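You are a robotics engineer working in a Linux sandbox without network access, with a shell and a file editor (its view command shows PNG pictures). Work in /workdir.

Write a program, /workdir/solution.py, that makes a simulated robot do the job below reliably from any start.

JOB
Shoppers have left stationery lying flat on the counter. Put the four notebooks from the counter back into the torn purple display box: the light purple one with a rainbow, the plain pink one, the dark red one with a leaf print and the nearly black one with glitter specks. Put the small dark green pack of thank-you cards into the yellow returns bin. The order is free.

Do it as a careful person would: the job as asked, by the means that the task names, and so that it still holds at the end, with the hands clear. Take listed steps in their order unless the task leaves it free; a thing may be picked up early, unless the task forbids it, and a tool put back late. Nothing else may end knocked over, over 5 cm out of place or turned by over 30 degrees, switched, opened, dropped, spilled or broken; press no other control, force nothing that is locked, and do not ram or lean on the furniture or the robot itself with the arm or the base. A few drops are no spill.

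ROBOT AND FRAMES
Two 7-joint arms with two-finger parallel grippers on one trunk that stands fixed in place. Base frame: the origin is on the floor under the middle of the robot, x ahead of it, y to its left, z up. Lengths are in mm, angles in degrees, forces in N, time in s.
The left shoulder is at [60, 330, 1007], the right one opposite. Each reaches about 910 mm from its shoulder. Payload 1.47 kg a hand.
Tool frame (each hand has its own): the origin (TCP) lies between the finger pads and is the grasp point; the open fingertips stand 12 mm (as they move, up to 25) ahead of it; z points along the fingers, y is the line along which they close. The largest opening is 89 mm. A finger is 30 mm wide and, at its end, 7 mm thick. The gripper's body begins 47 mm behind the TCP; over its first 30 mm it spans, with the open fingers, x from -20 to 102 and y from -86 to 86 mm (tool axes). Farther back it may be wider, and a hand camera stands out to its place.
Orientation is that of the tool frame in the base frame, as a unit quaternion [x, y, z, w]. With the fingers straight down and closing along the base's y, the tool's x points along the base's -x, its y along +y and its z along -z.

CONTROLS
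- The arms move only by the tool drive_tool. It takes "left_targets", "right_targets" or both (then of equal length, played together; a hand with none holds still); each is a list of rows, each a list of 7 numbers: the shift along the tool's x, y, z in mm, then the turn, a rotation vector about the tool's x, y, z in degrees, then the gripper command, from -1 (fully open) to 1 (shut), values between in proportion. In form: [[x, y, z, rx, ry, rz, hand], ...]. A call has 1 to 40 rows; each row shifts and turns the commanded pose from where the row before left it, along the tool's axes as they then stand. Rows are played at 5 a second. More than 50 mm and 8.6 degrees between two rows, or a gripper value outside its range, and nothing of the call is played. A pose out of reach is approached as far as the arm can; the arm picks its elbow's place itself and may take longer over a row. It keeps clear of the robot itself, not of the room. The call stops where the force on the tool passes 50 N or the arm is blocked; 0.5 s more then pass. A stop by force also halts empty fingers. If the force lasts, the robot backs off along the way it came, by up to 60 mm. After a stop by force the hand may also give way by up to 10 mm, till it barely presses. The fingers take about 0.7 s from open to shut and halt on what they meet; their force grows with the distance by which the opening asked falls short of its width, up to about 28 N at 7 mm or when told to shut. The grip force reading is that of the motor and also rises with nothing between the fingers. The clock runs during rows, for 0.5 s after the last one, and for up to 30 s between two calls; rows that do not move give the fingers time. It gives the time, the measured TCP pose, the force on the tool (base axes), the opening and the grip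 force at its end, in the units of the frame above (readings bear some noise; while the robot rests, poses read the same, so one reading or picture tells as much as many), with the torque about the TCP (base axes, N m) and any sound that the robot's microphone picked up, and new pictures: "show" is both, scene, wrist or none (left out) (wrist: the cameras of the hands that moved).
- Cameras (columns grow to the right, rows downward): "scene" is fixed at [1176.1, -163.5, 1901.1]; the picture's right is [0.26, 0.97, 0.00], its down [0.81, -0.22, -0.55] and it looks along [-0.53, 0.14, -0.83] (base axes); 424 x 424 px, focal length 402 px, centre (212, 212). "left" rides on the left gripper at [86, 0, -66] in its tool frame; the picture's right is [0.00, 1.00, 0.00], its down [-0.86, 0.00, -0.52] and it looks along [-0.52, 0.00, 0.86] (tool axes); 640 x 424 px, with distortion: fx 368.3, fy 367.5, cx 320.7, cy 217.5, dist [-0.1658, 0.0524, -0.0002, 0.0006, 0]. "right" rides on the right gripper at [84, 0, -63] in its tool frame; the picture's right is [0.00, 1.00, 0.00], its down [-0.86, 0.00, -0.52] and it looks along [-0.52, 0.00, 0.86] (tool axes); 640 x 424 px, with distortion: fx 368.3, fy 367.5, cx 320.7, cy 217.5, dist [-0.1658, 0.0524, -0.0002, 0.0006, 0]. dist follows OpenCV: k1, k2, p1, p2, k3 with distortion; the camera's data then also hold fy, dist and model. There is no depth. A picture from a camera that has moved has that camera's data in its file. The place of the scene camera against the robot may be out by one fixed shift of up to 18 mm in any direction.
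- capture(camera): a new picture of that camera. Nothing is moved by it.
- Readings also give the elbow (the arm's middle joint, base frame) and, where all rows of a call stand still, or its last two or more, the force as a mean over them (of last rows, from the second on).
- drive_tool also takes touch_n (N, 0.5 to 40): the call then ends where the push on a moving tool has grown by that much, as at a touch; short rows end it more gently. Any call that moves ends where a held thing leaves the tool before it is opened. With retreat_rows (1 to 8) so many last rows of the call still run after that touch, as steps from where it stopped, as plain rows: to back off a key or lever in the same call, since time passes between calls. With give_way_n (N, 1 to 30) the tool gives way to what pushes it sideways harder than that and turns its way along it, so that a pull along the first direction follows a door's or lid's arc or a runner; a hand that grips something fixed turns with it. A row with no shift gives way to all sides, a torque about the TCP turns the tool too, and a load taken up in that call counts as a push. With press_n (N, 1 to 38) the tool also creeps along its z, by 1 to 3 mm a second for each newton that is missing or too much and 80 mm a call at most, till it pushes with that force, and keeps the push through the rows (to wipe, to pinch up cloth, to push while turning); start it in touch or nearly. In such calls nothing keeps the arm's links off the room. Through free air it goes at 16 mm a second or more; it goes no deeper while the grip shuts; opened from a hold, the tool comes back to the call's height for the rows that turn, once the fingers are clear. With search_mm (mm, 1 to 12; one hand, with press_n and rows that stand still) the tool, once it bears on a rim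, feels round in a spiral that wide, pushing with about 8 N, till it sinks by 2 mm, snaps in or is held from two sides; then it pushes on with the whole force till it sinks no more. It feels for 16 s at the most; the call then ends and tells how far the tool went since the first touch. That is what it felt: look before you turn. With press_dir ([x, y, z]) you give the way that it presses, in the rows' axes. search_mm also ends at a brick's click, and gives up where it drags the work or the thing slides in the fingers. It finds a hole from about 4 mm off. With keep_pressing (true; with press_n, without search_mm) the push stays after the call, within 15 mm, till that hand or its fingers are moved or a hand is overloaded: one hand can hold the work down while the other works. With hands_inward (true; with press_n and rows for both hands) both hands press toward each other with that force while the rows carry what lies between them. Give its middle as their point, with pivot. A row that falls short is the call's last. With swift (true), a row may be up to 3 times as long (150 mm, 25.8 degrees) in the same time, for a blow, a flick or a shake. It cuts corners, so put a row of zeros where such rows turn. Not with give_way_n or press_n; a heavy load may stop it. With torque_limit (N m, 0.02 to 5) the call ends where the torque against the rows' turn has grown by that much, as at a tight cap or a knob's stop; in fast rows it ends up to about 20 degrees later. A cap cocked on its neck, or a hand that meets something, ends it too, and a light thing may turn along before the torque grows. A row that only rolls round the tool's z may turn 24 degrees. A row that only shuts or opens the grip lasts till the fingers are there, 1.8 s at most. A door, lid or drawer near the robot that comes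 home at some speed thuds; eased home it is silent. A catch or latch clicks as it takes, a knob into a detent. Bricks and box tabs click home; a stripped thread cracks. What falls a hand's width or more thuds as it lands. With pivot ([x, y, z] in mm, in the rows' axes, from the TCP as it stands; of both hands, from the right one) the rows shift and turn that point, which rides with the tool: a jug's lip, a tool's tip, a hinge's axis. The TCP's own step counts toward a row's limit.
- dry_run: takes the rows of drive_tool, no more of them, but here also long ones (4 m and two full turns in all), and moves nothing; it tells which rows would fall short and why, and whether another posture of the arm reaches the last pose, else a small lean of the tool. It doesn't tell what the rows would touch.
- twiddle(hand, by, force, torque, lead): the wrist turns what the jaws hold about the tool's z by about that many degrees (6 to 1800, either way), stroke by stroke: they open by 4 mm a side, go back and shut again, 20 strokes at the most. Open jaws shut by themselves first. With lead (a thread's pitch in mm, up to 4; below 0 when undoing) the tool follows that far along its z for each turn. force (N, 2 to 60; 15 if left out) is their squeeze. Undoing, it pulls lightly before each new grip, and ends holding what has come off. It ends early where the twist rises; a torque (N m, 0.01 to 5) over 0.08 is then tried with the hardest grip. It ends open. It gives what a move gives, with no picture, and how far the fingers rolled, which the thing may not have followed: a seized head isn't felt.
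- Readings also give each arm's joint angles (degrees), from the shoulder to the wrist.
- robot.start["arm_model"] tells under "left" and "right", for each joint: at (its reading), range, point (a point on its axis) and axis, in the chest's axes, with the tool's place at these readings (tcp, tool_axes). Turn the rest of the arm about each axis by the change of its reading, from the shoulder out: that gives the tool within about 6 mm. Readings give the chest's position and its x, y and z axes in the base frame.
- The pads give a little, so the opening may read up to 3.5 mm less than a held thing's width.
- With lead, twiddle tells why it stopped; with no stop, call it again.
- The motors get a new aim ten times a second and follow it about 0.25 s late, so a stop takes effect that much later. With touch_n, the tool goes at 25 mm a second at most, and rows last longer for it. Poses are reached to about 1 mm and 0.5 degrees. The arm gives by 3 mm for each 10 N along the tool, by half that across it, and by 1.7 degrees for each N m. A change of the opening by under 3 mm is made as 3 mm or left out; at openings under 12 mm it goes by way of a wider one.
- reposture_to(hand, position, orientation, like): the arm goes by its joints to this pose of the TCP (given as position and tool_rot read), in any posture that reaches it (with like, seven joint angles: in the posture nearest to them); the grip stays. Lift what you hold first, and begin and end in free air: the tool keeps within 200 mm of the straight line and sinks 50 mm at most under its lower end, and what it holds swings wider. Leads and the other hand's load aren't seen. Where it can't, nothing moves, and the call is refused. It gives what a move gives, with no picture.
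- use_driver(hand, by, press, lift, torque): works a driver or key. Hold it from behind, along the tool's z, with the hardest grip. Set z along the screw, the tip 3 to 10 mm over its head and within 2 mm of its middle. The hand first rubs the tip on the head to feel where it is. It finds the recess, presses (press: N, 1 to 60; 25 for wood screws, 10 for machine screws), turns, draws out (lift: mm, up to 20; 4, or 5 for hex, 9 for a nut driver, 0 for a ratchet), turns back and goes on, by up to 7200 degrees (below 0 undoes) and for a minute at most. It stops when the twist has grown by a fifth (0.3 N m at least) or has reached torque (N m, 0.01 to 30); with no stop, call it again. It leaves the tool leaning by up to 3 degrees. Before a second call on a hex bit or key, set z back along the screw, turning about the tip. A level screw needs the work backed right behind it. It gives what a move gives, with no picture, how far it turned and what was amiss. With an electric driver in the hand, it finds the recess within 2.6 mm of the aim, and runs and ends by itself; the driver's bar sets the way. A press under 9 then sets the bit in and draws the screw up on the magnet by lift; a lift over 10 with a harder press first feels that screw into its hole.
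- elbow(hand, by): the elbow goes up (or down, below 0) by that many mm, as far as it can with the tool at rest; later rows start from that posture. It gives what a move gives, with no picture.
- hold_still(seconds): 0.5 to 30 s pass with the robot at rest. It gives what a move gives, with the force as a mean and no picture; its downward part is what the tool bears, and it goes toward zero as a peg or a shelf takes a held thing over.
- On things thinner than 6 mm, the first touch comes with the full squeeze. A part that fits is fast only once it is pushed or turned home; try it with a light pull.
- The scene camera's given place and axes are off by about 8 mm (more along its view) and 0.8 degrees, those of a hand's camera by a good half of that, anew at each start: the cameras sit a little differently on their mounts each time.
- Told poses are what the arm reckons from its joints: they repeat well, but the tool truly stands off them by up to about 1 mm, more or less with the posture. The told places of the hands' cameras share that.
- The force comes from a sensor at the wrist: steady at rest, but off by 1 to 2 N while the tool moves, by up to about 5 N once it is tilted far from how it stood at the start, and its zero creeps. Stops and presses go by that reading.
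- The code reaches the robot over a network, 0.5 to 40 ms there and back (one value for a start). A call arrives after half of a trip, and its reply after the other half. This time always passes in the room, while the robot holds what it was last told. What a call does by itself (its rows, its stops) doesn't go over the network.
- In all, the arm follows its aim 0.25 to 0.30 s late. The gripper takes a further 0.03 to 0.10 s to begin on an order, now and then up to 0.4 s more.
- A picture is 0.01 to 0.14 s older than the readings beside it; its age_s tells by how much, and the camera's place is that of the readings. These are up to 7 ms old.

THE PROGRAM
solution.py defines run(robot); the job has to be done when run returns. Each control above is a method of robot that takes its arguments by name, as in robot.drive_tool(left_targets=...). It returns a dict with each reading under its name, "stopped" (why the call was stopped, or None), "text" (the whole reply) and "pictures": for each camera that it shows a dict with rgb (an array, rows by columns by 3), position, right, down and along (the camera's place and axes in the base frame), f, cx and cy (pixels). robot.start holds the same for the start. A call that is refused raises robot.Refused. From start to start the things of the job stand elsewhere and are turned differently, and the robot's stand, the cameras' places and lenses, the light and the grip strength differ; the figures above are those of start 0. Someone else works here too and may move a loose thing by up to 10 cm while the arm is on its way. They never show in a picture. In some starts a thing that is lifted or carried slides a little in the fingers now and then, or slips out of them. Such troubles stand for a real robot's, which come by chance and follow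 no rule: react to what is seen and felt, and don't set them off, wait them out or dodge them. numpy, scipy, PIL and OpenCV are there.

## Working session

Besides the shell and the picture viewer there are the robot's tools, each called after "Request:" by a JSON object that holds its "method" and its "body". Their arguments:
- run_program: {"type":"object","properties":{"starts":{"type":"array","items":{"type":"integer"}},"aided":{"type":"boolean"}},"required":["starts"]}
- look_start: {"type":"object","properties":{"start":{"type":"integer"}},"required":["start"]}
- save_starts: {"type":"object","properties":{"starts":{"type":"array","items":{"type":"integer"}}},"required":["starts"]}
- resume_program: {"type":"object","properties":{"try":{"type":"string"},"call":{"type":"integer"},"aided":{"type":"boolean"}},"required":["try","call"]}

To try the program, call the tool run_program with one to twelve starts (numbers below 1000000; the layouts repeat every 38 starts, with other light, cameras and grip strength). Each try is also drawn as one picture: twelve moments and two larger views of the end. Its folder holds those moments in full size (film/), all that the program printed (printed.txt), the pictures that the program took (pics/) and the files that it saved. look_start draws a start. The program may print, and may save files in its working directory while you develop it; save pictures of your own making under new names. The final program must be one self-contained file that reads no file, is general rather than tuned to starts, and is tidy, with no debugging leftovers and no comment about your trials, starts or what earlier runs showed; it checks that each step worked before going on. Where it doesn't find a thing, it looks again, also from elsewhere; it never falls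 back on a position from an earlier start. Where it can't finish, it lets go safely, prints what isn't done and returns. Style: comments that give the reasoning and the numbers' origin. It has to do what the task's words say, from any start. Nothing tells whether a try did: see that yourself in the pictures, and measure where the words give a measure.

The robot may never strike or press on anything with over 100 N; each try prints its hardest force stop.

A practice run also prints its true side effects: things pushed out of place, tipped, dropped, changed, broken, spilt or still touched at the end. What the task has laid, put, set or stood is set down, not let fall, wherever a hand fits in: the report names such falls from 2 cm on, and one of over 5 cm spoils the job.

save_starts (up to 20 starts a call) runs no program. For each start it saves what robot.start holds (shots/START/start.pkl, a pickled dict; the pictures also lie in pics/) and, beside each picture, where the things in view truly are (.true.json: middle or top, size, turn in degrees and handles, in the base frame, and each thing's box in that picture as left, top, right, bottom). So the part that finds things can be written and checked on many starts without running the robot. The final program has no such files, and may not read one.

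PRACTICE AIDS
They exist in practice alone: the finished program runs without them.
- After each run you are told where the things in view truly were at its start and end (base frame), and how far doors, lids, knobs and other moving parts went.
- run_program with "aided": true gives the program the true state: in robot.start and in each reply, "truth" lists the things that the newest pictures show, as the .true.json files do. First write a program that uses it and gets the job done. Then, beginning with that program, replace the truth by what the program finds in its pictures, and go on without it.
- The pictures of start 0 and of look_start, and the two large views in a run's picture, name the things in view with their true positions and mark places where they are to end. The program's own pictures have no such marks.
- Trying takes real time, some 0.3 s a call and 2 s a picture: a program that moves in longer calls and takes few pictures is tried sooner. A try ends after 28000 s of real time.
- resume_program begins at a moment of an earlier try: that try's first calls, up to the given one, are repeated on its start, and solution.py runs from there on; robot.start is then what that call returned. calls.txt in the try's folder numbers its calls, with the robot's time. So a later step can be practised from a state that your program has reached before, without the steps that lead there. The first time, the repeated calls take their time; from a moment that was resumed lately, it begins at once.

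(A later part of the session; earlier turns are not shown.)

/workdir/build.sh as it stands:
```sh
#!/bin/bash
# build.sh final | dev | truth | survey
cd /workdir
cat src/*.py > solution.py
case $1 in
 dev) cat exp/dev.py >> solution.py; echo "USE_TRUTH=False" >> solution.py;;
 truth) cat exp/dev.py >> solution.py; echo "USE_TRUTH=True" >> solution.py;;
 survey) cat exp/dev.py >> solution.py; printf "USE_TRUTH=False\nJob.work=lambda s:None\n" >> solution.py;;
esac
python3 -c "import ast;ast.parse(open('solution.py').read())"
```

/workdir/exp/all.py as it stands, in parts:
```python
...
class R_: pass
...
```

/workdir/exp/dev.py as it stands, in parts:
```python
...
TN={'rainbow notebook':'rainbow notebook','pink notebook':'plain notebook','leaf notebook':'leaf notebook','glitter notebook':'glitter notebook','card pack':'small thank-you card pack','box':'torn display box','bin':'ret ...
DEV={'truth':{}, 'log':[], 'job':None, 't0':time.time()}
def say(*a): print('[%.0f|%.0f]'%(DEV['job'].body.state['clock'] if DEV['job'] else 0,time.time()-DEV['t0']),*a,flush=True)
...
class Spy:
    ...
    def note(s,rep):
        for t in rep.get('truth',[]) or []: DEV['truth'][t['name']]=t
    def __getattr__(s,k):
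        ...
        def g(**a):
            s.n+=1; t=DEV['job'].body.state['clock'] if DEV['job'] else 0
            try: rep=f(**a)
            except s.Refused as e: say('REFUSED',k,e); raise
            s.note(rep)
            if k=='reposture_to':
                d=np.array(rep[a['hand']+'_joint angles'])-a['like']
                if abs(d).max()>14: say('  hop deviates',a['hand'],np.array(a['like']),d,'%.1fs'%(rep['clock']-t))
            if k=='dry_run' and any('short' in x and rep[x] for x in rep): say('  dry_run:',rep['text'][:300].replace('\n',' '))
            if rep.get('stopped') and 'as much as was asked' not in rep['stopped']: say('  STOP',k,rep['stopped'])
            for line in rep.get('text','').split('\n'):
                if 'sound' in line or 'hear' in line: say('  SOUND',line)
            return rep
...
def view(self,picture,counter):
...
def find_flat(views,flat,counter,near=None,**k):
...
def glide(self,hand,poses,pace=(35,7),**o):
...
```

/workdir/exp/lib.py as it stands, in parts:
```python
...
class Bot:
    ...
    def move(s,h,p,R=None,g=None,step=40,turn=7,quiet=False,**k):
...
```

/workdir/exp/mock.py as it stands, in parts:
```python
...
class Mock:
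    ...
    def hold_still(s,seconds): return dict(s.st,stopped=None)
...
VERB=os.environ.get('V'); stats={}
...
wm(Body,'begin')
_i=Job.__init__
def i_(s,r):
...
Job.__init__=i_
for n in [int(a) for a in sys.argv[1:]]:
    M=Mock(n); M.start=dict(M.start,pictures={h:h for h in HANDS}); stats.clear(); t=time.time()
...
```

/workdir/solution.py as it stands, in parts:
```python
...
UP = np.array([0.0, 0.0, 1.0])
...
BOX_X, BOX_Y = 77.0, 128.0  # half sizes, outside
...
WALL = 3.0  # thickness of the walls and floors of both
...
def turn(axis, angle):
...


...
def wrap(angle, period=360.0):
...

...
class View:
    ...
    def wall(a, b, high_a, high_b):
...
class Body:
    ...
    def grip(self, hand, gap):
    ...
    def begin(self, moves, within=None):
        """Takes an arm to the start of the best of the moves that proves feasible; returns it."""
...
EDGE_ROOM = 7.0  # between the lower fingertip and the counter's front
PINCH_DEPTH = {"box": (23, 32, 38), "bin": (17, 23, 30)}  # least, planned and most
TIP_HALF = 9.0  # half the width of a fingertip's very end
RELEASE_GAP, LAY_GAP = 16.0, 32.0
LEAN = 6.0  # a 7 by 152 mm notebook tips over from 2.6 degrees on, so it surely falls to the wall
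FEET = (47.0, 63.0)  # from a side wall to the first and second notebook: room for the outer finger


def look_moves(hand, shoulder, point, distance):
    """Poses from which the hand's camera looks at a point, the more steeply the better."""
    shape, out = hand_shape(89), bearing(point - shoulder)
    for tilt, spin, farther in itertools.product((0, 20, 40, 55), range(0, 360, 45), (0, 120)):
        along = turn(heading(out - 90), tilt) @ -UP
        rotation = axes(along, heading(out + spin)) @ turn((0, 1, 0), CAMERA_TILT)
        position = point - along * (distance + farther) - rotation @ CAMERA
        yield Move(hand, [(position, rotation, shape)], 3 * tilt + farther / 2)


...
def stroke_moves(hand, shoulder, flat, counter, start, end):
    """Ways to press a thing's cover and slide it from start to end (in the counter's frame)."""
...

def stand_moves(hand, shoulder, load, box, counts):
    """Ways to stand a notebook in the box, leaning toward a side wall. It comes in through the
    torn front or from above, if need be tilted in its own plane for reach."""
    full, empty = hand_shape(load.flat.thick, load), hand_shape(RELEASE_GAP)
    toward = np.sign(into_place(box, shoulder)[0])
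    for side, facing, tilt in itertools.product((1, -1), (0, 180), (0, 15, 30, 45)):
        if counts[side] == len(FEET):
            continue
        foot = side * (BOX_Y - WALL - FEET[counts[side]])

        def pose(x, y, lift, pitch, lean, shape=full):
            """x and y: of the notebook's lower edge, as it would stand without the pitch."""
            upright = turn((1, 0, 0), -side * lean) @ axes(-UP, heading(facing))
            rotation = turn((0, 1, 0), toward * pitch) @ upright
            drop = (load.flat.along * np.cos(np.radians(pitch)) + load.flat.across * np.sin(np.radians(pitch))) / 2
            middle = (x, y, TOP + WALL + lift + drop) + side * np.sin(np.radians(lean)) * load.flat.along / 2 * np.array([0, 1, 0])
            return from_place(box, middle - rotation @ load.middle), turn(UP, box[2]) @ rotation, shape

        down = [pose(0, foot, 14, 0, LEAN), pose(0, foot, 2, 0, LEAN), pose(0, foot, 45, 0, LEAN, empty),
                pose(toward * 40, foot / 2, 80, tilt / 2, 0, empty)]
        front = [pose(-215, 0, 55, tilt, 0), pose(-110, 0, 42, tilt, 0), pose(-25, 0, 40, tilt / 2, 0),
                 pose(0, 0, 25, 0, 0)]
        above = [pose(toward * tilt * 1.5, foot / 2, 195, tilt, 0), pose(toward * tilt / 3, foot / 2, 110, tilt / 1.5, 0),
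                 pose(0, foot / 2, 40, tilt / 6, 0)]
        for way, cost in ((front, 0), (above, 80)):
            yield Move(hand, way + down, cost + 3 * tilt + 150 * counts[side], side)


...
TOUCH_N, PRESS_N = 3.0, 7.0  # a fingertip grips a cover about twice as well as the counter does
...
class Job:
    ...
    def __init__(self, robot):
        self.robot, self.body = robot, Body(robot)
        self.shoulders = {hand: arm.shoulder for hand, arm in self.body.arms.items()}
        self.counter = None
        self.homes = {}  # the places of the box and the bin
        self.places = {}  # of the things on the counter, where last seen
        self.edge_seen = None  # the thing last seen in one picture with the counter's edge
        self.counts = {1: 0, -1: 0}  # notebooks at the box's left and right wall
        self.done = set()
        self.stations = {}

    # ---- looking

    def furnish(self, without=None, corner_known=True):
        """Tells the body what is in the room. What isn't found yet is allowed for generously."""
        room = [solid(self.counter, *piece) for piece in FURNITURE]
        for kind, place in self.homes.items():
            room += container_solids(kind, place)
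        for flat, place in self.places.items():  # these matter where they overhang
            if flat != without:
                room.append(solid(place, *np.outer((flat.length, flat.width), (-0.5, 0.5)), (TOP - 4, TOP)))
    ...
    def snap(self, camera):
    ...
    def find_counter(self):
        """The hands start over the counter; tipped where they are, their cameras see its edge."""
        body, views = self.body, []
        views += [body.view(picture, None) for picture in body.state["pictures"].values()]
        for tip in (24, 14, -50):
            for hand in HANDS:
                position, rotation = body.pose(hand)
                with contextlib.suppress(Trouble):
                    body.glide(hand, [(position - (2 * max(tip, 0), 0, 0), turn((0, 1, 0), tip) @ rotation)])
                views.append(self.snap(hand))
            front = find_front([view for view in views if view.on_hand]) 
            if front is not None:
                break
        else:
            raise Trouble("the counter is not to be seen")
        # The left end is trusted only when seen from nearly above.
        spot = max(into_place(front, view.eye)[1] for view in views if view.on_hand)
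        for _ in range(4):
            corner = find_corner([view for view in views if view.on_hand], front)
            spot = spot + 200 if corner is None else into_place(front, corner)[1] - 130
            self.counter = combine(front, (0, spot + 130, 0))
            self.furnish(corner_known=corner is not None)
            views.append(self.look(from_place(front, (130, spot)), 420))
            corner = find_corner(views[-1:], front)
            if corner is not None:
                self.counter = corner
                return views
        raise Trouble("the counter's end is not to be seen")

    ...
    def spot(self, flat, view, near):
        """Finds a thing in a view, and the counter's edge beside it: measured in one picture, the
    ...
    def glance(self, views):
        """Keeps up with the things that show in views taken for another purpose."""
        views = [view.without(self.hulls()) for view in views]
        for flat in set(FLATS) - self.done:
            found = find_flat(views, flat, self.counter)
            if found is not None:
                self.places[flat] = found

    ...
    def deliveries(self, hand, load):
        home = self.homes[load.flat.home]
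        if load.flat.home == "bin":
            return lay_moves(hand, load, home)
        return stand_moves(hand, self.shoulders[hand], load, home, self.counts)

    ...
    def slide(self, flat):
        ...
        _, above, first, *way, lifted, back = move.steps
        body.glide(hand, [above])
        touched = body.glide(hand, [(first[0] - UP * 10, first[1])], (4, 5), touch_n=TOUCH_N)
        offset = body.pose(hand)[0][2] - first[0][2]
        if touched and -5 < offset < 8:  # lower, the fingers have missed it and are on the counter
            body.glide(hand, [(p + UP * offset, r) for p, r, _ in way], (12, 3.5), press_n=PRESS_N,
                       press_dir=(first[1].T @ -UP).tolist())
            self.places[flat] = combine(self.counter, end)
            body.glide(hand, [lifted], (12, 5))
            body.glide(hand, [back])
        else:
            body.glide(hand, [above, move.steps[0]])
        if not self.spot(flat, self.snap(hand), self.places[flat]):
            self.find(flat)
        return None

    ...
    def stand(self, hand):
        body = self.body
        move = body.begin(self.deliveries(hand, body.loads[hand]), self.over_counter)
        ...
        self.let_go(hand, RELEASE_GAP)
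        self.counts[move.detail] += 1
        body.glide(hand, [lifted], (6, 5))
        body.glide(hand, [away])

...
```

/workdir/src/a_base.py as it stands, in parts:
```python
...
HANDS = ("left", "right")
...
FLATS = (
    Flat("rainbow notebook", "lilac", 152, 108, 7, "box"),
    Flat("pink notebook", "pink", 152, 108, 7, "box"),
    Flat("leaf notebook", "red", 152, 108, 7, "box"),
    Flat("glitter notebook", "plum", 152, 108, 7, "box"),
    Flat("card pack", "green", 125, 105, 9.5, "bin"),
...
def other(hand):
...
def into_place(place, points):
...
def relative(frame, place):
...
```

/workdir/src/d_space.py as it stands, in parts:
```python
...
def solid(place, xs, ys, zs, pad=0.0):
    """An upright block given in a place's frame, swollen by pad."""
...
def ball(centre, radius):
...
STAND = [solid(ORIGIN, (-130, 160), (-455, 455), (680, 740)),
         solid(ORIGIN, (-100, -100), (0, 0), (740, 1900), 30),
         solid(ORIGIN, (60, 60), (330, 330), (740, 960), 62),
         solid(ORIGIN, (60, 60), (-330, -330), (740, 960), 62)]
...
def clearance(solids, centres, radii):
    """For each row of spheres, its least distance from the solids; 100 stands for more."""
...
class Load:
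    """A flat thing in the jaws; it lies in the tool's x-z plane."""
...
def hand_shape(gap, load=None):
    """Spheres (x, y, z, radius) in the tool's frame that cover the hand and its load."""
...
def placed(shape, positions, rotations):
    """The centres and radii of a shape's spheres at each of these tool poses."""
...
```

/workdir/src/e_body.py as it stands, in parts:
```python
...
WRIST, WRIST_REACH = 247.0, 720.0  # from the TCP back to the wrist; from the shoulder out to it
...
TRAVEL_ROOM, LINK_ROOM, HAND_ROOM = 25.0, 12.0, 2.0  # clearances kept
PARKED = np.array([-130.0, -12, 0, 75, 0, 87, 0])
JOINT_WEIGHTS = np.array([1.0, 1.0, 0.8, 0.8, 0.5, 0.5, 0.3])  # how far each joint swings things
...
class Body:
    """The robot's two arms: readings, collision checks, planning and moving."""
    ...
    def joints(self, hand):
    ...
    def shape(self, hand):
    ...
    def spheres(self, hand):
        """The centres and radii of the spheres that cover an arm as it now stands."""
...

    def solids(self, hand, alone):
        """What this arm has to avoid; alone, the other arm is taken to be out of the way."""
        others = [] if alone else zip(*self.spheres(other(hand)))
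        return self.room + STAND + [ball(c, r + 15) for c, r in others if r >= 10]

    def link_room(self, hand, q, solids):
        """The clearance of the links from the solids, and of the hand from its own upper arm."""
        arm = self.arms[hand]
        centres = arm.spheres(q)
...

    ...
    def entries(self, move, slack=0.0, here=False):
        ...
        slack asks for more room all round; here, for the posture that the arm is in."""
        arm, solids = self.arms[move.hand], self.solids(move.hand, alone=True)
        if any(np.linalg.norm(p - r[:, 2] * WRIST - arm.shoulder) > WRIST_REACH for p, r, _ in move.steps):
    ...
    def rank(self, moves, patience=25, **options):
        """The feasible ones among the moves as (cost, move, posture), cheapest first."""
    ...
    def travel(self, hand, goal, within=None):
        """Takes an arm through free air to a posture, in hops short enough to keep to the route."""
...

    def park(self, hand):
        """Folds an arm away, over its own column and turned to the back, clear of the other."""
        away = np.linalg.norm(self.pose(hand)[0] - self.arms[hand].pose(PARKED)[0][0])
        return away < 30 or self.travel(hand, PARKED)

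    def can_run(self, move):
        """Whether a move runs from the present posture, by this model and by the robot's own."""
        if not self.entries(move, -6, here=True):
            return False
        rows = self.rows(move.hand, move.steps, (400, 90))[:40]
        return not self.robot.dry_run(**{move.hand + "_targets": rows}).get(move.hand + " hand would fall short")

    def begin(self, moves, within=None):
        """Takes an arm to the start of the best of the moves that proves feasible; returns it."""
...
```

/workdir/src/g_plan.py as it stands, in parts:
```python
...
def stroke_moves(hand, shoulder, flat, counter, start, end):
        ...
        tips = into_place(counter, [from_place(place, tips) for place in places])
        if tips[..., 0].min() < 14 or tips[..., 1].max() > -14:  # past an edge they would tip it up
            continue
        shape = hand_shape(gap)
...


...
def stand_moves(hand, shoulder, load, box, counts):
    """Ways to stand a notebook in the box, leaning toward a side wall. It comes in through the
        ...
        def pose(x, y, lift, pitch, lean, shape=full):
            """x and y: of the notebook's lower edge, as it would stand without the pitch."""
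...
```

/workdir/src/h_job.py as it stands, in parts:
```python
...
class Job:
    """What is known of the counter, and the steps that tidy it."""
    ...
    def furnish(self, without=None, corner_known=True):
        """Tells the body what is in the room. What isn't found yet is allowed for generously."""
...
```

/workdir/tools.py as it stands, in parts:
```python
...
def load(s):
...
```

```bash
cd /workdir && export OMP_NUM_THREADS=1; python3 - <<'E'
import re
s=open('exp/mock.py').read()
s=s.replace("_i=Job.__init__","""_r=Body.route
def r_(s,hand,goal,growth,within):
    t=time.time(); r=_r(s,hand,goal,growth,within); stats['route_t']=round(stats.get('route_t',0)+time.time()-t,1)
    if r is None: stats['noroute']=stats.get('noroute',0)+1
    if VERB and (r is None or len(r)>1): print('       route',hand,s.joints(hand),'->',goal,growth,r and len(r),'%.1fs'%(time.time()-t))
    return r
Body.route=r_
_c=Body.can_run
def c_(s,m):
    r=_c(s,m)
    if not r: stats['cannot']=stats.get('cannot',0)+1; VERB and print('       cannot run')
    return r
Body.can_run=c_
_i=Job.__init__""")
open('exp/mock.py','w').write(s)
E
V=1 timeout 120 python3 -u exp/mock.py 0 | cut -c1-180 | head -40
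```

```text
       route left [  37.6   -1.3   -1.6   63.6   20.   135.7 -131.9] -> [-130.  -12.    0.   75.    0.   87.    0.] 0.7 3 0.9s
     right cost 0 [ 69.3   6.4 -27.2  83.7  30.3  75.6 -63.2] 
       route left [-130.  -12.    0.   75.    0.   87.    0.] -> [-66.1 -26.8  68.8 101.1   4.4  65.4  42.7] 0.7 None 1.3s
       route left [-130.  -12.    0.   75.    0.   87.    0.] -> [-66.1 -26.8  68.8 101.1   4.4  65.4  42.7] 0.7 None 1.2s
       route left [-130.  -12.    0.   75.    0.   87.    0.] -> [-66.1 -26.8  68.8 101.1   4.4  65.4  42.7] 0.1 None 1.3s
       route left [-130.  -12.    0.   75.    0.   87.    0.] -> [-66.1 -26.8  68.8 101.1   4.4  65.4  42.7] 0.1 None 1.3s
       route left [-130.  -12.    0.   75.    0.   87.    0.] -> [-66.1 -26.8  68.8 101.1   4.4  65.4  42.7] 0.1 None 1.3s
       route left [-130.  -12.    0.   75.    0.   87.    0.] -> [-68.  -36.8  53.8 111.9  43.8  64.2 -29.8] 0.7 None 1.2s
       route left [-130.  -12.    0.   75.    0.   87.    0.] -> [-68.  -36.8  53.8 111.9  43.8  64.2 -29.8] 0.7 3 0.8s
     left cost 0 [-68.  -36.8  53.8 111.9  43.8  64.2 -29.8] 
     left cost 60 [-69.5 -33.5  77.2 114.1  68.   33.1 -45.1] 
28 slide [('pink notebook', array([ 87.2, -58.8,   7. ]))]
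pink notebook: no arm has a way to do this step
28 recover []
30 slide [('rainbow notebook', array([  79.4, -298.5,  184. ]))]
     left cost 0 [ -70.8  -30.6   91.6   95.5   30.8   84.5 -113.9] (84, array([  37., -300.,  180.]))
41 pinch [('rainbow notebook', array([  37.6, -300.2,  180. ]))]
     left cost 169 [  52.3   59.5   47.8   78.9  -93.7  141.8 -130.6] 
53 stand []
       route left [  38.7   51.7   49.3   93.7  -93.1  135.6 -128.1] -> [  21.    -6.     8.   107.6    0.9   78.4 -106. ] 0.7 2 0.3s
     left cost 0 [  21.    -6.     8.   107.6    0.9   78.4 -106. ] 
     left cost 0 [ 16.2  -5.6   4.5  99.9 -27.3  70.5  64.4] 
71 slide [('leaf notebook', array([ 104.2, -470.3,    0. ]))]
       route left [ 16.2  -5.6   4.5  99.9 -27.3  70.5  64.4] -> [-130.  -12.    0.   75.    0.   87.    0.] 0.7 None 2.0s
       route left [ 16.2  -5.6   4.5  99.9 -27.3  70.5  64.4] -> [-130.  -12.    0.   75.    0.   87.    0.] 0.7 None 1.8s
       route left [ 16.2  -5.6   4.5  99.9 -27.3  70.5  64.4] -> [-130.  -12.    0.   75.    0.   87.    0.] 0.1 None 1.8s
       route left [ 16.2  -5.6   4.5  99.9 -27.3  70.5  64.4] -> [-130.  -12.    0.   75.    0.   87.    0.] 0.1 None 1.9s
       route left [ 16.2  -5.6   4.5  99.9 -27.3  70.5  64.4] -> [-130.  -12.    0.   75.    0.   87.    0.] 0.1 None 1.7s
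       route left [ 16.2  -5.6   4.5  99.9 -27.3  70.5  64.4] -> [-130.  -12.    0.   75.    0.   87.    0.] 0.7 None 2.0s
       route left [ 16.2  -5.6   4.5  99.9 -27.3  70.5  64.4] -> [-130.  -12.    0.   75.    0.   87.    0.] 0.7 3 1.5s
     right cost 45 [-85.5 -24.1  93.1 103.5  38.6  63.8 -48.3] (84, array([  31.6, -450. ,  -15. ]))
92 pinch [('leaf notebook', array([  31.5, -455.7,  -15. ]))]
       route left [-130.  -12.    0.   75.    0.   87.    0.] -> [ 70.3  58.9  11.5  64.3 -88.7 109.6  34.3] 0.7 None 3.2s
       route left [-130.  -12.    0.   75.    0.   87.    0.] -> [ 70.3  58.9  11.5  64.3 -88.7 109.6  34.3] 0.7 None 3.1s
       route left [-130.  -12.    0.   75.    0.   87.    0.] -> [ 70.3  58.9  11.5  64.3 -88.7 109.6  34.3] 0.1 None 3.5s
       route left [-130.  -12.    0.   75.    0.   87.    0.] -> [ 70.3  58.9  11.5  64.3 -88.7 109.6  34.3] 0.1 None 3.2s
       route left [-130.  -12.    0.   75.    0.   87.    0.] -> [ 70.3  58.9  11.5  64.3 -88.7 109.6  34.3] 0.1 None 3.0s
       route left [-130.  -12.    0.   75.    0.   87.    0.] -> [ 80.   58.4  -6.5  64.6 -75.8 101.7  33.4] 0.7 None 3.4s
       route left [-130.  -12.    0.   75.    0.   87.    0.] -> [ 80.   58.4  -6.5  64.6 -75.8 101.7  33.4] 0.7 None 3.4s
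       route left [-130.  -12.    0.   75.    0.   87.    0.] -> [ 80.   58.4  -6.5  64.6 -75.8 101.7  33.4] 0.1 None 3.5s
```

```bash
cd /workdir && export OMP_NUM_THREADS=1; cat > tmp/t.py <<'E'
src=open('/workdir/exp/mock.py').read().split("for n in [int(a)")[0]
exec(src)
for n in range(38):
    M=Mock(n)
    print(n,M.C,'L',into_place(M.C,M.arms['left'].shoulder)[:2],'R',into_place(M.C,M.arms['right'].shoulder)[:2],' '.join(f"{f.name[:2]}{np.round(relative(M.C,p)).astype(int)}".replace('  ',' ') for f,p in M.pl.items()),'bin',np.round(relative(M.C,M.homes['bin'])).astype(int))
a=M.arms['left']
for q in ([0,-12,0,75,0,87,0],[0,-30,0,45,0,75,0],[0,-35,0,60,0,120,0],[0,-30,0,100,0,150,0],[0,-20,0,130,0,150,0]):
    q=np.array(q,float); c=a.spheres(q)[0]; p,R=a.pose(q); hc,hr=placed(hand_shape(89),p,R)
    print(q,p[0]-a.shoulder,'arm r',(np.hypot(*(c-a.shoulder)[:,:2].T)+a.radii).max(),'hand r',(np.hypot(*(hc[0]-a.shoulder)[:,:2].T)+hr).max())
E
python3 tmp/t.py
```

```text
0 [201.8 173.9  45. ] L [ 10.2 210.6] R [-456.5 -256.1] ra[ 79 -298 184] pi[ 87 -59  7] le[ 104 -470  0] gl[ 123 -629  81] ca[ 51 -850  87] bin [ 325 -470    0]
1 [165. -20.   0.] L [-105.   350.1] R [-105.  -309.9] ra[ 132 -310  83] pi[ 84 -59 13] le[ 105 -470  0] gl[ 128 -629 164] ca[ 85 -911  18] bin [ 400 -482   93]
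2 [119.1 179.7  45. ] L [ 64.5 148. ] R [-402.2 -318.7] ra[ 93 -296 167] pi[ 81 -99 95] le[ 103 -453 179] gl[ 93 -643  4] ca[ 132 -841 -135] bin [ 401 -497  170]
3 [215. 480.   0.] L [-155. -150.] R [-155. -810.] ra[ 95 -285  91] pi[ 70 -64 116] le[ 105 -470  0] gl[ 105 -620  0] ca[ 176 -1013  -89] bin [ 451 -472   -9]
4 [274. 445.   0.] L [-214. -115.] R [-214. -775.] ra[ 63 -333 176] pi[ 62 -199  2] le[ 96 -485  0] gl[ 123 -627 189] ca[ 202 -904 -165] bin [ 298 -422  188]
5 [165.  30.   0.] L [-105.1  300. ] R [-105.1 -360. ] ra[ 109 -273  -6] pi[ 127 -126  3] le[ 119 -484  -3] gl[ 105 -620  0] ca[ 115 -758  52] bin [ 355 -478   14]
6 [265. 530.   0.] L [-204.9 -200.1] R [-204.9 -860.1] ra[ 125 -281  84] pi[ 87 -92 -30] le[ 72 -466  86] gl[ 94 -653 103] ca[  82 -1013   8] bin [ 449 -477   93]
7 [265. 430.   0.] L [-205.  -100.1] R [-205.  -760.1] ra[ 74 -301  59] pi[ 78 -71 23] le[ 105 -470  0] gl[ 105 -620  0] ca[ 244 -968 140] bin [ 296 -477   -3]
8 [215. 480.   0.] L [-155.  -149.9] R [-155.  -809.9] ra[ 103 -284  1] pi[ 70 -65 233] le[ 105 -470  0] gl[ 109 -630  47] ca[ 201 -1003  35] bin [ 406 -486  269]
9 [315. 480.   0.] L [-255.1 -149.9] R [-255.1 -809.9] ra[ 57 -282 261] pi[ 55 -60 78] le[ 238 -503 167] gl[ 59 -659 103] ca[ 242 -914 114] bin [ 443 -465  182]
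10 [265. 530.   0.] L [-205.3 -199.9] R [-205.3 -859.9] ra[ 107 -296 173] pi[ 93 -106 -14] le[ 105 -470  0] gl[ 107 -627 258] ca[ 237 -941 -49] bin [ 325 -470    0]
11 [265. 530.   0.] L [-205.  -199.9] R [-205.  -859.9] ra[ 108 -309 198] pi[ 86 -86 -65] le[ 105 -470  0] gl[ 105 -620  0] ca[ 46 -979  88] bin [ 325 -470    0]
12 [212. 575.   0.] L [-151.9 -245. ] R [-151.9 -905. ] ra[ 98 -305  0] pi[ 70 -163 174] le[ 59 -476 -88] gl[ 165 -650 183] ca[ 104 -1014 -110] bin [ 348 -478   89]
13 [201.8 173.9  45. ] L [ 10.2 210.6] R [-456.5 -256.1] ra[ 110 -303 -37] pi[ 77 -90 -23] le[ 104 -470  0] gl[ 84 -606 185] ca[ 86 -842  8] bin [ 325 -470    0]
14 [165.8 137.9  45. ] L [ 61.  210.6] R [-405.7 -256.1] ra[ 111 -277  13] pi[ 82 -101 138] le[ 79 -460 160] gl[ 123 -653 -15] ca[ 140 -830 -224] bin [ 388 -472  189]
15 [165.8 137.9  45. ] L [ 61.  210.6] R [-405.7 -256.1] ra[ 115 -294 -96] pi[ 69 -60 -99] le[ 106 -470  0] gl[ 106 -620  0] ca[ 193 -740  87] bin [ 325 -480  164]
16 [163.  38.   0.] L [-102.9  291.9] R [-102.9 -368.1] ra[ 84 -301 -88] pi[ 76 -125  -8] le[ 83 -489  -2] gl[ 163 -651 258] ca[ 146 -929 147] bin [ 423 -485   -5]
17 [165.8 208.9  45. ] L [ 10.9 160.5] R [-455.8 -306.2] ra[ 88 -290 -19] pi[ 65 -58 -78] le[ 75 -455 188] gl[ 72 -641  79] ca[ 103 -830 -46] bin [ 325 -470    0]
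18 [165.8 137.9  45. ] L [ 60.9 210.5] R [-405.8 -256.2] ra[ 123 -273  78] pi[ 79 -99 178] le[ 251 -467 -116] gl[ 60 -656  77] ca[ 207 -801 -88] bin [ 456 -465  -91]
19 [215. 580.   0.] L [-155.  -250.1] R [-155.  -910.1] ra[ 95 -310  0] pi[ 131 -123  41] le[ 105 -470  0] gl[ 138 -627  -6] ca[ 97 -979 -36] bin [ 346 -480  186]
20 [215. 480.   0.] L [-155.1 -150.1] R [-155.1 -810.1] ra[ 95 -310  0] pi[ 61 -116 109] le[ 93 -450  -1] gl[ 86 -629  32] ca[ 228 -931  5] bin [ 295 -483    7]
21 [165.  30.   0.] L [-105.   299.9] R [-105.  -360.1] ra[ 95 -310  0] pi[ 127 -114 103] le[ 73 -466 154] gl[ 105 -620  0] ca[ 105 -860 -83] bin [ 325 -470    0]
22 [130.8 173.9  45. ] L [ 60.4 160.5] R [-406.3 -306.2] ra[ 94 -284 169] pi[ 115 -104 -80] le[ 58 -465  85] gl[ 89 -627 179] ca[ 144 -852 -88] bin [ 318 -490   -5]
23 [130.8 102.9  45. ] L [110.5 210.6] R [-356.2 -256.1] ra[ 139 -307  80] pi[ 84 -85 83] le[ 105 -470  0] gl[ 74 -615 170] ca[ 114 -828 -35] bin [ 325 -470    0]
24 [265. 530.   0.] L [-205.  -199.8] R [-205.  -859.8] ra[ 117 -340 177] pi[114 -94 -78] le[ 105 -470  0] gl[ 208 -619  92] ca[ 111 -1032  -5] bin [ 448 -473   -6]
25 [165.8 137.9  45. ] L [ 61.  210.6] R [-405.7 -256.1] ra[ 96 -311  0] pi[ 113 -178  -2] le[ 94 -473 -64] gl[ 171 -644 187] ca[ 118 -821 -68] bin [ 325 -470    0]
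26 [257. 424.   0.] L [-196.9  -93.9] R [-196.9 -753.9] ra[ 71 -282  -2] pi[ 85 -58 233] le[ 122 -473 178] gl[ 113 -614  0] ca[ 124 -915  63] bin [ 333 -464    0]
27 [265. 530.   0.] L [-205.  -199.9] R [-205.  -859.9] ra[ 95 -310  0] pi[ 136 -128  49] le[ 85 -466 208] gl[ 105 -620  0] ca[ 120 -948 -62] bin [ 304 -475   -4]
28 [124.9 176.7  45. ] L [ 62.3 154.3] R [-404.4 -312.4] ra[ 96 -317  0] pi[ 123 -152  57] le[ 72 -505 177] gl[ 108 -655  89] ca[ 154 -904 -112] bin [ 320 -498  179]
29 [130.8 173.9  45. ] L [ 60.3 160.6] R [-406.4 -306.1] ra[ 122 -274 163] pi[ 58 -103  97] le[ 79 -453  -2] gl[ 153 -642 191] ca[ 182 -892  32] bin [ 406 -480   82]
30 [165.  30.   0.] L [-104.9  299.9] R [-104.9 -360.1] ra[ 120 -257  13] pi[ 88 -70 49] le[ 85 -447 171] gl[ 63 -584  2] ca[ 106 -761 -179] bin [ 479 -484  178]
31 [130.8 173.9  45. ] L [ 60.3 160.5] R [-406.4 -306.2] ra[ 94 -296 143] pi[ 73 -72 -24] le[ 104 -470  0] gl[ 144 -620  87] ca[ 129 -808  70] bin [ 422 -466  187]
32 [260. 530.   0.] L [-200.  -200.1] R [-200.  -860.1] ra[ 100 -310  0] pi[ 77 -97 207] le[ 78 -482  -2] gl[ 96 -630  12] ca[ 175 -1007  -43] bin [ 401 -477    7]
33 [321. 482.   0.] L [-260.9 -152.1] R [-260.9 -812.1] ra[ 89 -296 198] pi[ 87 -86 12] le[ 99 -472  0] gl[ 162 -633 131] ca[ 162 -902 -179] bin [ 460 -491  186]
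34 [200.8 173.9  45. ] L [ 10.8 210. ] R [-455.9 -256.7] ra[ 128 -279  -9] pi[ 71 -78 35] le[ 92 -468 -77] gl[ 105 -621  0] ca[ 72 -761 -74] bin [ 325 -471    0]
35 [130.8 102.9  45. ] L [110.7 210.6] R [-356.  -256.1] ra[ 81 -293 -87] pi[ 91 -112 189] le[ 79 -458 -16] gl[ 100 -636 155] ca[ 202 -866  26] bin [ 352 -484  102]
36 [165.8 137.9  45. ] L [ 61.1 210.7] R [-405.6 -256. ] ra[ 72 -310 -63] pi[ 116 -106  55] le[ 106 -470  0] gl[ 78 -621 203] ca[ 141 -764 -177] bin [ 427 -492  -86]
37 [215. 480.   0.] L [-155.1 -150.1] R [-155.1 -810.1] ra[ 155 -276 -85] pi[ 126 -108 170] le[ 105 -470  0] gl[ 158 -621 -82] ca[ 200 -913 -161] bin [ 444 -465    2]
[  0. -12.   0.  75.   0.  87.   0.] [449.6   0.  346.3] arm r 415.6887227237536 hand r 511.15123804346695
[  0. -30.   0.  45.   0.  75.   0.] [159.5   0.  706.9] arm r 227.91418068531024 hand r 178.2785386778466
[  0. -35.   0.  60.   0. 120.   0.] [153.2   0.  454.7] arm r 247.31429153729906 hand r 205.8294713088276
[  0. -30.   0. 100.   0. 150.   0.] [ 93.8   0.  232. ] arm r 300.3421556244572 hand r 229.83263000431904
[  0. -20.   0. 130.   0. 150.   0.] [ 67.5   0.  131.3] arm r 359.54222060363384 hand r 232.14439348449508
```

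```bash
cd /workdir && export OMP_NUM_THREADS=1; cat > tmp/t.py <<'E'
src=open('/workdir/exp/mock.py').read().split("for n in [int(a)")[0]
exec(src)
M=Mock(0)
a=M.arms['left']
for q in ([0,-22,0,40,0,60,0],[0,-25,0,50,0,75,0],[0,-22,0,50,0,90,0],[0,-25,0,60,0,100,0],[0,-20,0,45,0,100,0],[0,-30,0,70,0,120,0]):
    q=np.array(q,float); c=a.spheres(q)[0]; p,R=a.pose(q); hc,hr=placed(hand_shape(89),p,R)
    d=c-a.shoulder; h=hc[0]-a.shoulder
    print(q,p[0]-a.shoulder,R[0][:,2],'arm x',(d[:,0]-a.radii).min().round(),(d[:,0]+a.radii).max().round(),'hand x',(h[:,0]+hr).max().round(),'top',(d[:,2]+a.radii).max().round(), 'wrist',np.linalg.norm(p[0]-R[0][:,2]*WRIST-a.shoulder).round())
for h in HANDS: print(h, M.arms[h].pose([30,-12,0,75,0,87,0])[0]-M.arms[h].shoulder)
E
python3 tmp/t.py
```

```text
[  0. -22.   0.  40.   0.  60.   0.] [196.7   0.  766.7] [1.  0.  0.2] arm x -187.0 86.0 hand x 211.0 top 779.0 wrist 717.0
[  0. -25.   0.  50.   0.  75.   0.] [254.6   0.  662.9] [ 1.   0.  -0.2] arm x -198.0 143.0 hand x 268.0 top 752.0 wrist 706.0
[  0. -22.   0.  50.   0.  90.   0.] [285.    0.  581.4] [ 0.9 -0.  -0.5] arm x -181.0 190.0 hand x 301.0 top 745.0 wrist 701.0
[  0. -25.   0.  60.   0. 100.   0.] [285.1   0.  492. ] [ 0.7 -0.  -0.7] arm x -192.0 218.0 hand x 319.0 top 715.0 wrist 676.0
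[  0. -20.   0.  45.   0. 100.   0.] [269.5   0.  557.2] [ 0.8 -0.  -0.6] arm x -173.0 185.0 hand x 286.0 top 746.0 wrist 702.0
[  0. -30.   0.  70.   0. 120.   0.] [215.7   0.  386.2] [ 0.3 -0.  -0.9] arm x -212.0 207.0 hand x 294.0 top 667.0 wrist 632.0
left [[ 389.5 -224.8  346.3]]
right [[389.5 224.9 346.3]]
```

```bash
cd /workdir && export OMP_NUM_THREADS=1; cat > ed.py <<'E'
# tiny exact-replace helper: from ed import rep
def rep(path,old,new,count=1):
    path=path if '/' in path else '/workdir/src/'+next(f for f in __import__('os').listdir('/workdir/src') if f.startswith(path+'_'))
    s=open(path).read()
    assert s.count(old)>=1,('missing',path,old[:80])
    assert count==0 or s.count(old)==count,('ambiguous',path,old[:80],s.count(old))
    open(path,'w').write(s.replace(old,new))
def between(path,start,end,new):
    path=path if '/' in path else '/workdir/src/'+next(f for f in __import__('os').listdir('/workdir/src') if f.startswith(path+'_'))
    s=open(path).read(); assert s.count(start)==1,(start,s.count(start)); i=s.index(start); j=len(s) if end is None else s.index(end,i+1)
    open(path,'w').write(s[:i]+new+s[j:])
E
python3 - <<'E'
from ed import *
rep('e','PARKED = np.array([-130.0, -12, 0, 75, 0, 87, 0])','PARKED = np.array([0.0, -28, 0, 46, 0, 70, 0])  # upright, within 230 mm of the first axis')
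between('e','    def solids(self','    def link_room','''    def solids(self, hand, alone):
        """What this arm has to avoid; alone, the other arm is taken to be parked."""
        if alone:
            return self.room + STAND + [solid(self.arms[other(hand)].shoulder * (1, 1, 0),
                                              (0, 0), (0, 0), (1000, 1800), 130)]
        return self.room + STAND + [ball(c, r + 15) for c, r in zip(*self.spheres(other(hand))) if r >= 10]

''')
rep('e','self.solids(move.hand, alone=True)','self.solids(move.hand, alone=not here)')
between('e','    def park(self','    def can_run','''    def park(self, hand):
        """Stands an arm up over its own column, out of the other's way."""
        arm, now, solids = self.arms[hand], self.joints(hand), self.solids(hand, alone=False)
        out = self.pose(hand)[0] - arm.shoulder
        if out[2] > 620 and np.hypot(*out[:2]) < 230:
            return True
        goals = PARKED + np.outer(np.arange(-150, 151, 30), np.eye(7)[0])
        room = np.minimum(self.link_room(hand, goals, solids),
                          clearance(solids, *placed(self.shape(hand), *arm.pose(goals))))
        costs = abs(goals[:, 0] - now[0] - now[2] / 2) + 5 * np.maximum(TRAVEL_ROOM + 15 - room, 0)
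        return any(self.travel(hand, goal) for goal in goals[np.argsort(costs)[:3]])

''')
rep('g','''        if tips[..., 0].min() < 14 or tips[..., 1].max() > -14:  # past an edge they would tip it up
            continue''','''        inside = np.minimum(tips[..., 0], -tips[..., 1])
        if inside.min() < -4 or inside.mean(1).min() < 18:  # past an edge they would tip it up
            continue''')
E
V=1 timeout 200 python3 -u exp/mock.py 0 | cut -c1-180 | head -60
```

```text
     right cost 0 [ 69.3   6.4 -27.2  83.7  30.3  75.6 -63.2] 
     left cost 0 [ 33.5  -5.7 -11.7  99.8 -29.2  71.3  65.6] 
     left cost 0 [ 26.7  27.5 -10.5  60.8   6.3  61.1  -2.8] 
14 slide [('pink notebook', array([ 87.2, -58.8,   7. ]))]
     right cost 0 [65.3 25.7 -1.3 70.   0.6 84.4 12.4] (84, array([  31.6, -180. ,  -15. ]))
29 pinch [('pink notebook', array([  31.5, -182. ,  -13.6]))]
     left cost 136 [ 69.6  26.   27.9 120.9 -63.7 118.9  64.9] 
41 stand []
       route left [ 61.4  17.6  24.4 131.4 -70.4 109.5  62.6] -> [ 43.2  -6.1 -12.9 107.8  -1.4  78.2  75.9] 0.7 2 0.2s
     left cost 0 [ 43.2  -6.1 -12.9 107.8  -1.4  78.2  75.9] 
     left cost 0 [ 38.5  25.3 -21.3  57.7 -22.1 104.   97. ] 
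58 slide [('rainbow notebook', array([  79.4, -298.5,  184. ]))]
     left cost 0 [ 44.8   6.8 -10.3  96.1   1.2  77.2  83.6] (84, array([  23.6, -270. ,  150. ]))
70 pinch [('rainbow notebook', array([  21.7, -276.9,  151.5]))]
     left cost 236 [ 89.7  21.1   0.7 125.5 -75.1  99.9  57.9] 
80 stand []
       route left [ 83.3  17.9  -5.2 129.5 -84.3  91.7  57.4] -> [ 54.7  -5.3 -23.9 107.6  -2.2  77.2  77.4] 0.7 2 0.3s
     left cost 150 [ 54.7  -5.3 -23.9 107.6  -2.2  77.2  77.4] 
     left cost 0 [ 42.6  27.1 -28.9  56.6 -18.4 103.5  95. ] 
97 slide [('leaf notebook', array([ 104.2, -470.3,    0. ]))]
     right cost 256 [ 45.6   3.7 -26.1 105.9  11.4  54.9 -30.8] (84, array([  50., -300.,  -30.]))
100 slide [('leaf notebook', array([ 104.2, -470.3,    0. ]))]
     right cost 281 [ 40.1  33.8 -25.3  60.2  13.8  88.7 -26.7] (84, array([  70., -330.,  -30.]))
113 slide [('leaf notebook', array([  71.5, -327. ,  -26.2]))]
     right cost 25 [ 61.6  11.  -29.8  92.2   5.6  78.3 101.5] (89, array([  23.6, -270. ,  -30. ]))
124 pinch [('leaf notebook', array([  21.3, -271.6,  -28. ]))]
     left cost 246 [ 96.5  19.7  -5.7 127.8 -74.1  97.8  58.2] 
140 stand []
leaf notebook: no arm has a way to do this step
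140 recover []
141 slide [('glitter notebook', array([ 122.6, -628.7,   81. ]))]
     right cost 292 [  36.5   37.2  -21.    59.5   -4.8   80.  -105.8] (84, array([  30., -600.,  105.]))
159 slide [('glitter notebook', array([  30.7, -597.1,  103.6]))]
     right cost 119 [ 22.8  28.7 -20.8  67.1   9.8  85.8  35.3] (84, array([  30., -600.,  150.]))
174 slide [('glitter notebook', array([  31.5, -598.5,  148.3]))]
     right cost 0 [ 17.1  30.7 -11.3  62.8   5.8  87.   -8. ] (84, array([  23.6, -600. ,  150. ]))
181 pinch [('glitter notebook', array([  19.7, -598.7,  148.7]))]
     left cost 264 [ 73.3  63.1  -6.6  56.6 -88.   81.6  29.8] 
glitter notebook: the leaf notebook is not in the left hand
189 recover []
192 slide [('card pack', array([  51.1, -850. ,   87. ]))]
     right cost 108 [-15.2  24.    7.4  88.1  14.4  38.1 -31.1] (60, array([  22.5, -870. ,   90. ]))
198 slide [('card pack', array([  51.1, -850. ,   87. ]))]
     right cost 140 [-31.8  32.3  14.3  80.8  42.5  52.5 -85.3] (89, array([  22.5, -870. ,   90. ]))
209 pinch [('card pack', array([  17.9, -866.7,   89.7]))]
     right cost 79 [-44.4  49.9  19.   81.2  87.4  70.8 -40.7] 
220 lay []
       route right [-36.   54.9  20.7  72.1  89.3  63.1 -38.2] -> [   6.2   33.3   28.    88.    15.2   10.7 -125.7] 0.7 2 0.2s
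     right cost 0 [   6.2   33.3   28.    88.    15.2   10.7 -125.7] (array([0.7, 0.7, 0. ]), 90)
     left cost 0 [25.3 26.2 -7.5 62.5  4.3 60.5 -2. ] 
240 find [('leaf notebook', None)]
     left cost 0 [  26.1    6.6   -1.2   96.9   29.3   87.8 -113.1] 
     left cost 120 [  21.9  -25.3   -4.9  117.3   34.3   86.2 -123.8] 
     right cost 0 [33.3  2.8 22.2 84.3 -1.5 62.1  0.9] 
     right cost 0 [20.8  4.3 12.  82.5 -1.3 62.4  0.7] 
     right cost 0 [11.6 31.4  2.5 43.8 -1.6 73.9  0.6] 
     right cost 60 [ 16.4  34.6 -14.3  52.3 -23.1  57.7  65.1] 
     right cost 120 [  5.3  50.6 -18.1  46.5 -35.1  35.4  92.6] 
leaf notebook: the leaf notebook is not to be seen on the counter
258 recover []
```

```bash
cd /workdir && export OMP_NUM_THREADS=1; cat > tmp/t.py <<'E'
src=open('/workdir/exp/mock.py').read().split("for n in [int(a)")[0]
exec(src)
for n in (0,9,1):
    M=Mock(n); job=Job(M); job.counter=M.C; job.homes=M.homes; job.furnish(); b=job.body
    for depth in (17,23,28,32,35,38):
        L=Load(FLATS[0],depth); out=[]
        for h in HANDS:
          for side in (1,-1):
            for cnt in (0,1):
                ms=[m for m in stand_moves(h,job.shoulders[h],L,M.homes['box'],{side:cnt,-side:2})]
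                cl=max(min(clearance(b.room,*placed(e[2],*between(s,e,(8,3)))).min() for s,e in zip([m.steps[0]]+m.steps,m.steps)) for m in ms)
                r=b.rank(ms,2); out.append(f'{h[0]}{side:+d}/{cnt}: {cl:.1f} {r[0][0]:.0f}' if r else f'{h[0]}{side:+d}/{cnt}: {cl:.1f} -')
        print(n,depth,' | '.join(out))
E
python3 tmp/t.py
```

```text
0 17 l+1/0: 5.4 408 | l+1/1: 5.4 403 | l-1/0: 5.4 - | l-1/1: 5.4 222 | r+1/0: 5.4 - | r+1/1: 5.4 - | r-1/0: 5.4 - | r-1/1: 5.4 -
0 23 l+1/0: 5.4 267 | l+1/1: 5.4 496 | l-1/0: 5.4 151 | l-1/1: 5.4 214 | r+1/0: 5.4 - | r+1/1: 5.4 - | r-1/0: 5.4 - | r-1/1: 5.4 -
0 28 l+1/0: 5.4 326 | l+1/1: 5.4 401 | l-1/0: 5.4 126 | l-1/1: 5.4 210 | r+1/0: 5.4 - | r+1/1: 5.4 - | r-1/0: 5.4 - | r-1/1: 5.4 -
0 32 l+1/0: 3.9 341 | l+1/1: 5.4 390 | l-1/0: 3.9 111 | l-1/1: 5.4 207 | r+1/0: 3.9 - | r+1/1: 5.4 - | r-1/0: 3.9 - | r-1/1: 5.4 -
0 35 l+1/0: 2.0 - | l+1/1: 5.4 395 | l-1/0: 2.0 - | l-1/1: 5.4 205 | r+1/0: 2.0 - | r+1/1: 5.4 - | r-1/0: 2.0 - | r-1/1: 5.4 -
0 38 l+1/0: 0.4 - | l+1/1: 5.4 403 | l-1/0: 0.4 - | l-1/1: 5.4 203 | r+1/0: 0.4 - | r+1/1: 5.4 - | r-1/0: 0.4 - | r-1/1: 5.4 -
9 17 l+1/0: 5.4 109 | l+1/1: 5.4 260 | l-1/0: 5.4 94 | l-1/1: 5.4 222 | r+1/0: 5.4 - | r+1/1: 5.4 - | r-1/0: 5.4 - | r-1/1: 5.4 -
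9 23 l+1/0: 5.4 106 | l+1/1: 5.4 230 | l-1/0: 5.4 73 | l-1/1: 5.4 223 | r+1/0: 5.4 - | r+1/1: 5.4 - | r-1/0: 5.4 - | r-1/1: 5.4 -
9 28 l+1/0: 5.4 102 | l+1/1: 5.4 219 | l-1/0: 5.4 70 | l-1/1: 5.4 219 | r+1/0: 5.4 - | r+1/1: 5.4 - | r-1/0: 5.4 - | r-1/1: 5.4 -
9 32 l+1/0: 3.9 101 | l+1/1: 5.4 217 | l-1/0: 3.9 72 | l-1/1: 5.4 222 | r+1/0: 3.9 - | r+1/1: 5.4 - | r-1/0: 3.9 - | r-1/1: 5.4 -
9 35 l+1/0: 2.0 - | l+1/1: 5.4 219 | l-1/0: 2.0 - | l-1/1: 5.4 219 | r+1/0: 2.0 - | r+1/1: 5.4 - | r-1/0: 2.0 - | r-1/1: 5.4 -
9 38 l+1/0: 0.4 - | l+1/1: 5.4 221 | l-1/0: 0.4 - | l-1/1: 5.4 221 | r+1/0: 0.4 - | r+1/1: 5.4 - | r-1/0: 0.4 - | r-1/1: 5.4 -
1 17 l+1/0: 5.4 - | l+1/1: 5.4 - | l-1/0: 5.4 - | l-1/1: 5.4 - | r+1/0: 5.4 149 | r+1/1: 5.4 258 | r-1/0: 5.4 122 | r-1/1: 5.4 258
1 23 l+1/0: 5.4 - | l+1/1: 5.4 - | l-1/0: 5.4 - | l-1/1: 5.4 - | r+1/0: 5.4 149 | r+1/1: 5.4 259 | r-1/0: 5.4 113 | r-1/1: 5.4 259
1 28 l+1/0: 5.4 - | l+1/1: 5.4 - | l-1/0: 5.4 - | l-1/1: 5.4 - | r+1/0: 5.4 148 | r+1/1: 5.4 263 | r-1/0: 5.4 112 | r-1/1: 5.4 261
1 32 l+1/0: 3.9 - | l+1/1: 5.4 - | l-1/0: 3.9 - | l-1/1: 5.4 - | r+1/0: 3.9 151 | r+1/1: 5.4 262 | r-1/0: 3.9 112 | r-1/1: 5.4 261
1 35 l+1/0: 2.0 - | l+1/1: 5.4 - | l-1/0: 2.0 - | l-1/1: 5.4 - | r+1/0: 2.0 - | r+1/1: 5.4 263 | r-1/0: 2.0 - | r-1/1: 5.4 262
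1 38 l+1/0: 0.4 - | l+1/1: 5.4 - | l-1/0: 0.4 - | l-1/1: 5.4 - | r+1/0: 0.4 - | r+1/1: 5.4 263 | r-1/0: 0.4 - | r-1/1: 5.4 263
```

```bash
cd /workdir && export OMP_NUM_THREADS=1; python3 - <<'E'
from ed import *
rep('g','PINCH_DEPTH = {"box": (23, 32, 38), "bin": (17, 23, 30)}','PINCH_DEPTH = {"box": (22, 32, 32), "bin": (17, 23, 28)}')
between('g','FEET = (47.0','\n\n\ndef look_moves','FIRST_FOOT, NEXT_FOOT = 47.0, 16.0  # from a side wall, and from notebook to notebook: room for a finger')
between('g','def stand_moves','        def pose(x','''def stand_moves(hand, shoulder, load, box, feet):
    """Ways to stand a notebook in the box, leaning toward a side wall. It comes in through the
    torn front or from above, if need be tilted in its own plane for reach. feet: per side, how
    far from that wall the next one can stand."""
    full, empty = hand_shape(load.flat.thick, load), hand_shape(RELEASE_GAP)
    toward = np.sign(into_place(box, shoulder)[0])
    for side, spare, facing, tilt in itertools.product((1, -1), (0, 7), (0, 180), (0, 15, 30, 45)):
        foot = side * (BOX_Y - WALL - feet[side] - spare)

''')
rep('g','cost + 3 * tilt + 150 * counts[side], side)','cost + 3 * tilt + 10 * (feet[side] + 2 * spare - FIRST_FOOT),\n                       (side, feet[side] + spare))')
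rep('h',"self.counts = {1: 0, -1: 0}  # notebooks at the box's left and right wall","self.feet = {1: FIRST_FOOT, -1: FIRST_FOOT}  # free from here on, at the box's two side walls")
rep('h','home, self.counts)','home, self.feet)')
rep('h','        self.counts[move.detail] += 1\n','        side, stood = move.detail\n        self.feet[side] = stood + NEXT_FOOT\n')
rep('h','''            body.glide(hand, [lifted], (12, 5))
            body.glide(hand, [back])
''','''            with contextlib.suppress(Trouble):  # the robot may take the thing for held, and stop
                body.glide(hand, [lifted], (12, 5))
            body.glide(hand, [lifted, back])
''')
rep('h',"for flat in set(FLATS) - self.done:\n            found = find_flat(views, flat, self.counter)","for flat in self.left():\n            found = find_flat(views, flat, self.counter)")
rep('h','    # ---- looking\n','    def left(self):\n        return [flat for flat in FLATS if flat not in self.done]\n\n    # ---- looking\n')
rep('h','if view.on_hand]) \n','if view.on_hand])\n')
rep('exp/dev.py',"        for t in rep.get('truth',[]) or []: DEV['truth'][t['name']]=t","        if rep.get('pictures'): DEV['truth']={k:t for k,t in DEV['truth'].items() if k in (TN['box'],TN['bin']) or (rep.get('truth') and not DEV.get('moved'))}\n        for t in rep.get('truth',[]) or []: DEV['truth'][t['name']]=t")
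rep('exp/dev.py',"            s.note(rep)\n","            if 'press_n' in a: DEV['moved']=True\n            s.note(rep)\n")
E
./build.sh dev; cat >> solution.py <<'E'
def work(self):
    body=self.body; flat=FLATS[3]
    self.furnish(flat)
    for force,level,d in ((7,0,45),(7,0,-45),(14,0,45),(14,0,-45),(7,1,45),(7,1,-45),(14,1,45),(14,1,-45),(22,0,45),(22,0,-45)):
        start=relative(self.counter,self.places[flat]); end=np.array([90,-660,start[2]+d])
        move=body.begin(m for m in stroke_moves('left',self.shoulders['left'],flat,self.counter,start,end)); hand=move.hand
        body.grip(hand,move.detail); self.spot(flat,self.snap(hand),self.places[flat]); a=self.places[flat]
        _, above, first, *way, lifted, back = move.steps
        body.glide(hand,[above]); t0=np.array(self.robot.hold_still(seconds=.5)[hand+'_torque'])
        body.glide(hand, [(first[0] - UP * 10, first[1])], (4, 5), touch_n=TOUCH_N)
        offset = body.pose(hand)[0][2] - first[0][2]; roll=0
        def cop(): 
            p,R=body.pose(hand); t=R.T@(np.array(body.state[hand+'_torque'])-t0); return t[0]*1000/max(body.state[hand+'_force'][2],1), R[:,1][2]*57.3
        for i in range(3 if level else 1):
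            p,R=body.pose(hand)
            Rn=first[1]@turn((1,0,0),roll)
            body.glide(hand,[(p,Rn),(p,Rn),(p,Rn)],(12,3.5),press_n=force)
            c=cop(); say('COP',np.array(c),'roll',roll,body.state[hand+'_torque'],t0)
            if level: roll+=c[0]*0.015
        body.glide(hand, [(p + UP * offset, r@turn((1,0,0),roll)) for p, r, _ in way], (12, 3.5), press_n=force)
        say('COP end',np.array(cop()))
        with contextlib.suppress(Trouble): body.glide(hand,[lifted],(12,5))
        body.glide(hand,[lifted,back]); self.spot(flat,self.snap(hand),a); b=self.places[flat]
        say('RESULT',force,level,d,'got %.1f'%wrap(b[2]-a[2],180),relative(self.counter,b))
Job.work=work
E
```

```text
(no output)
```

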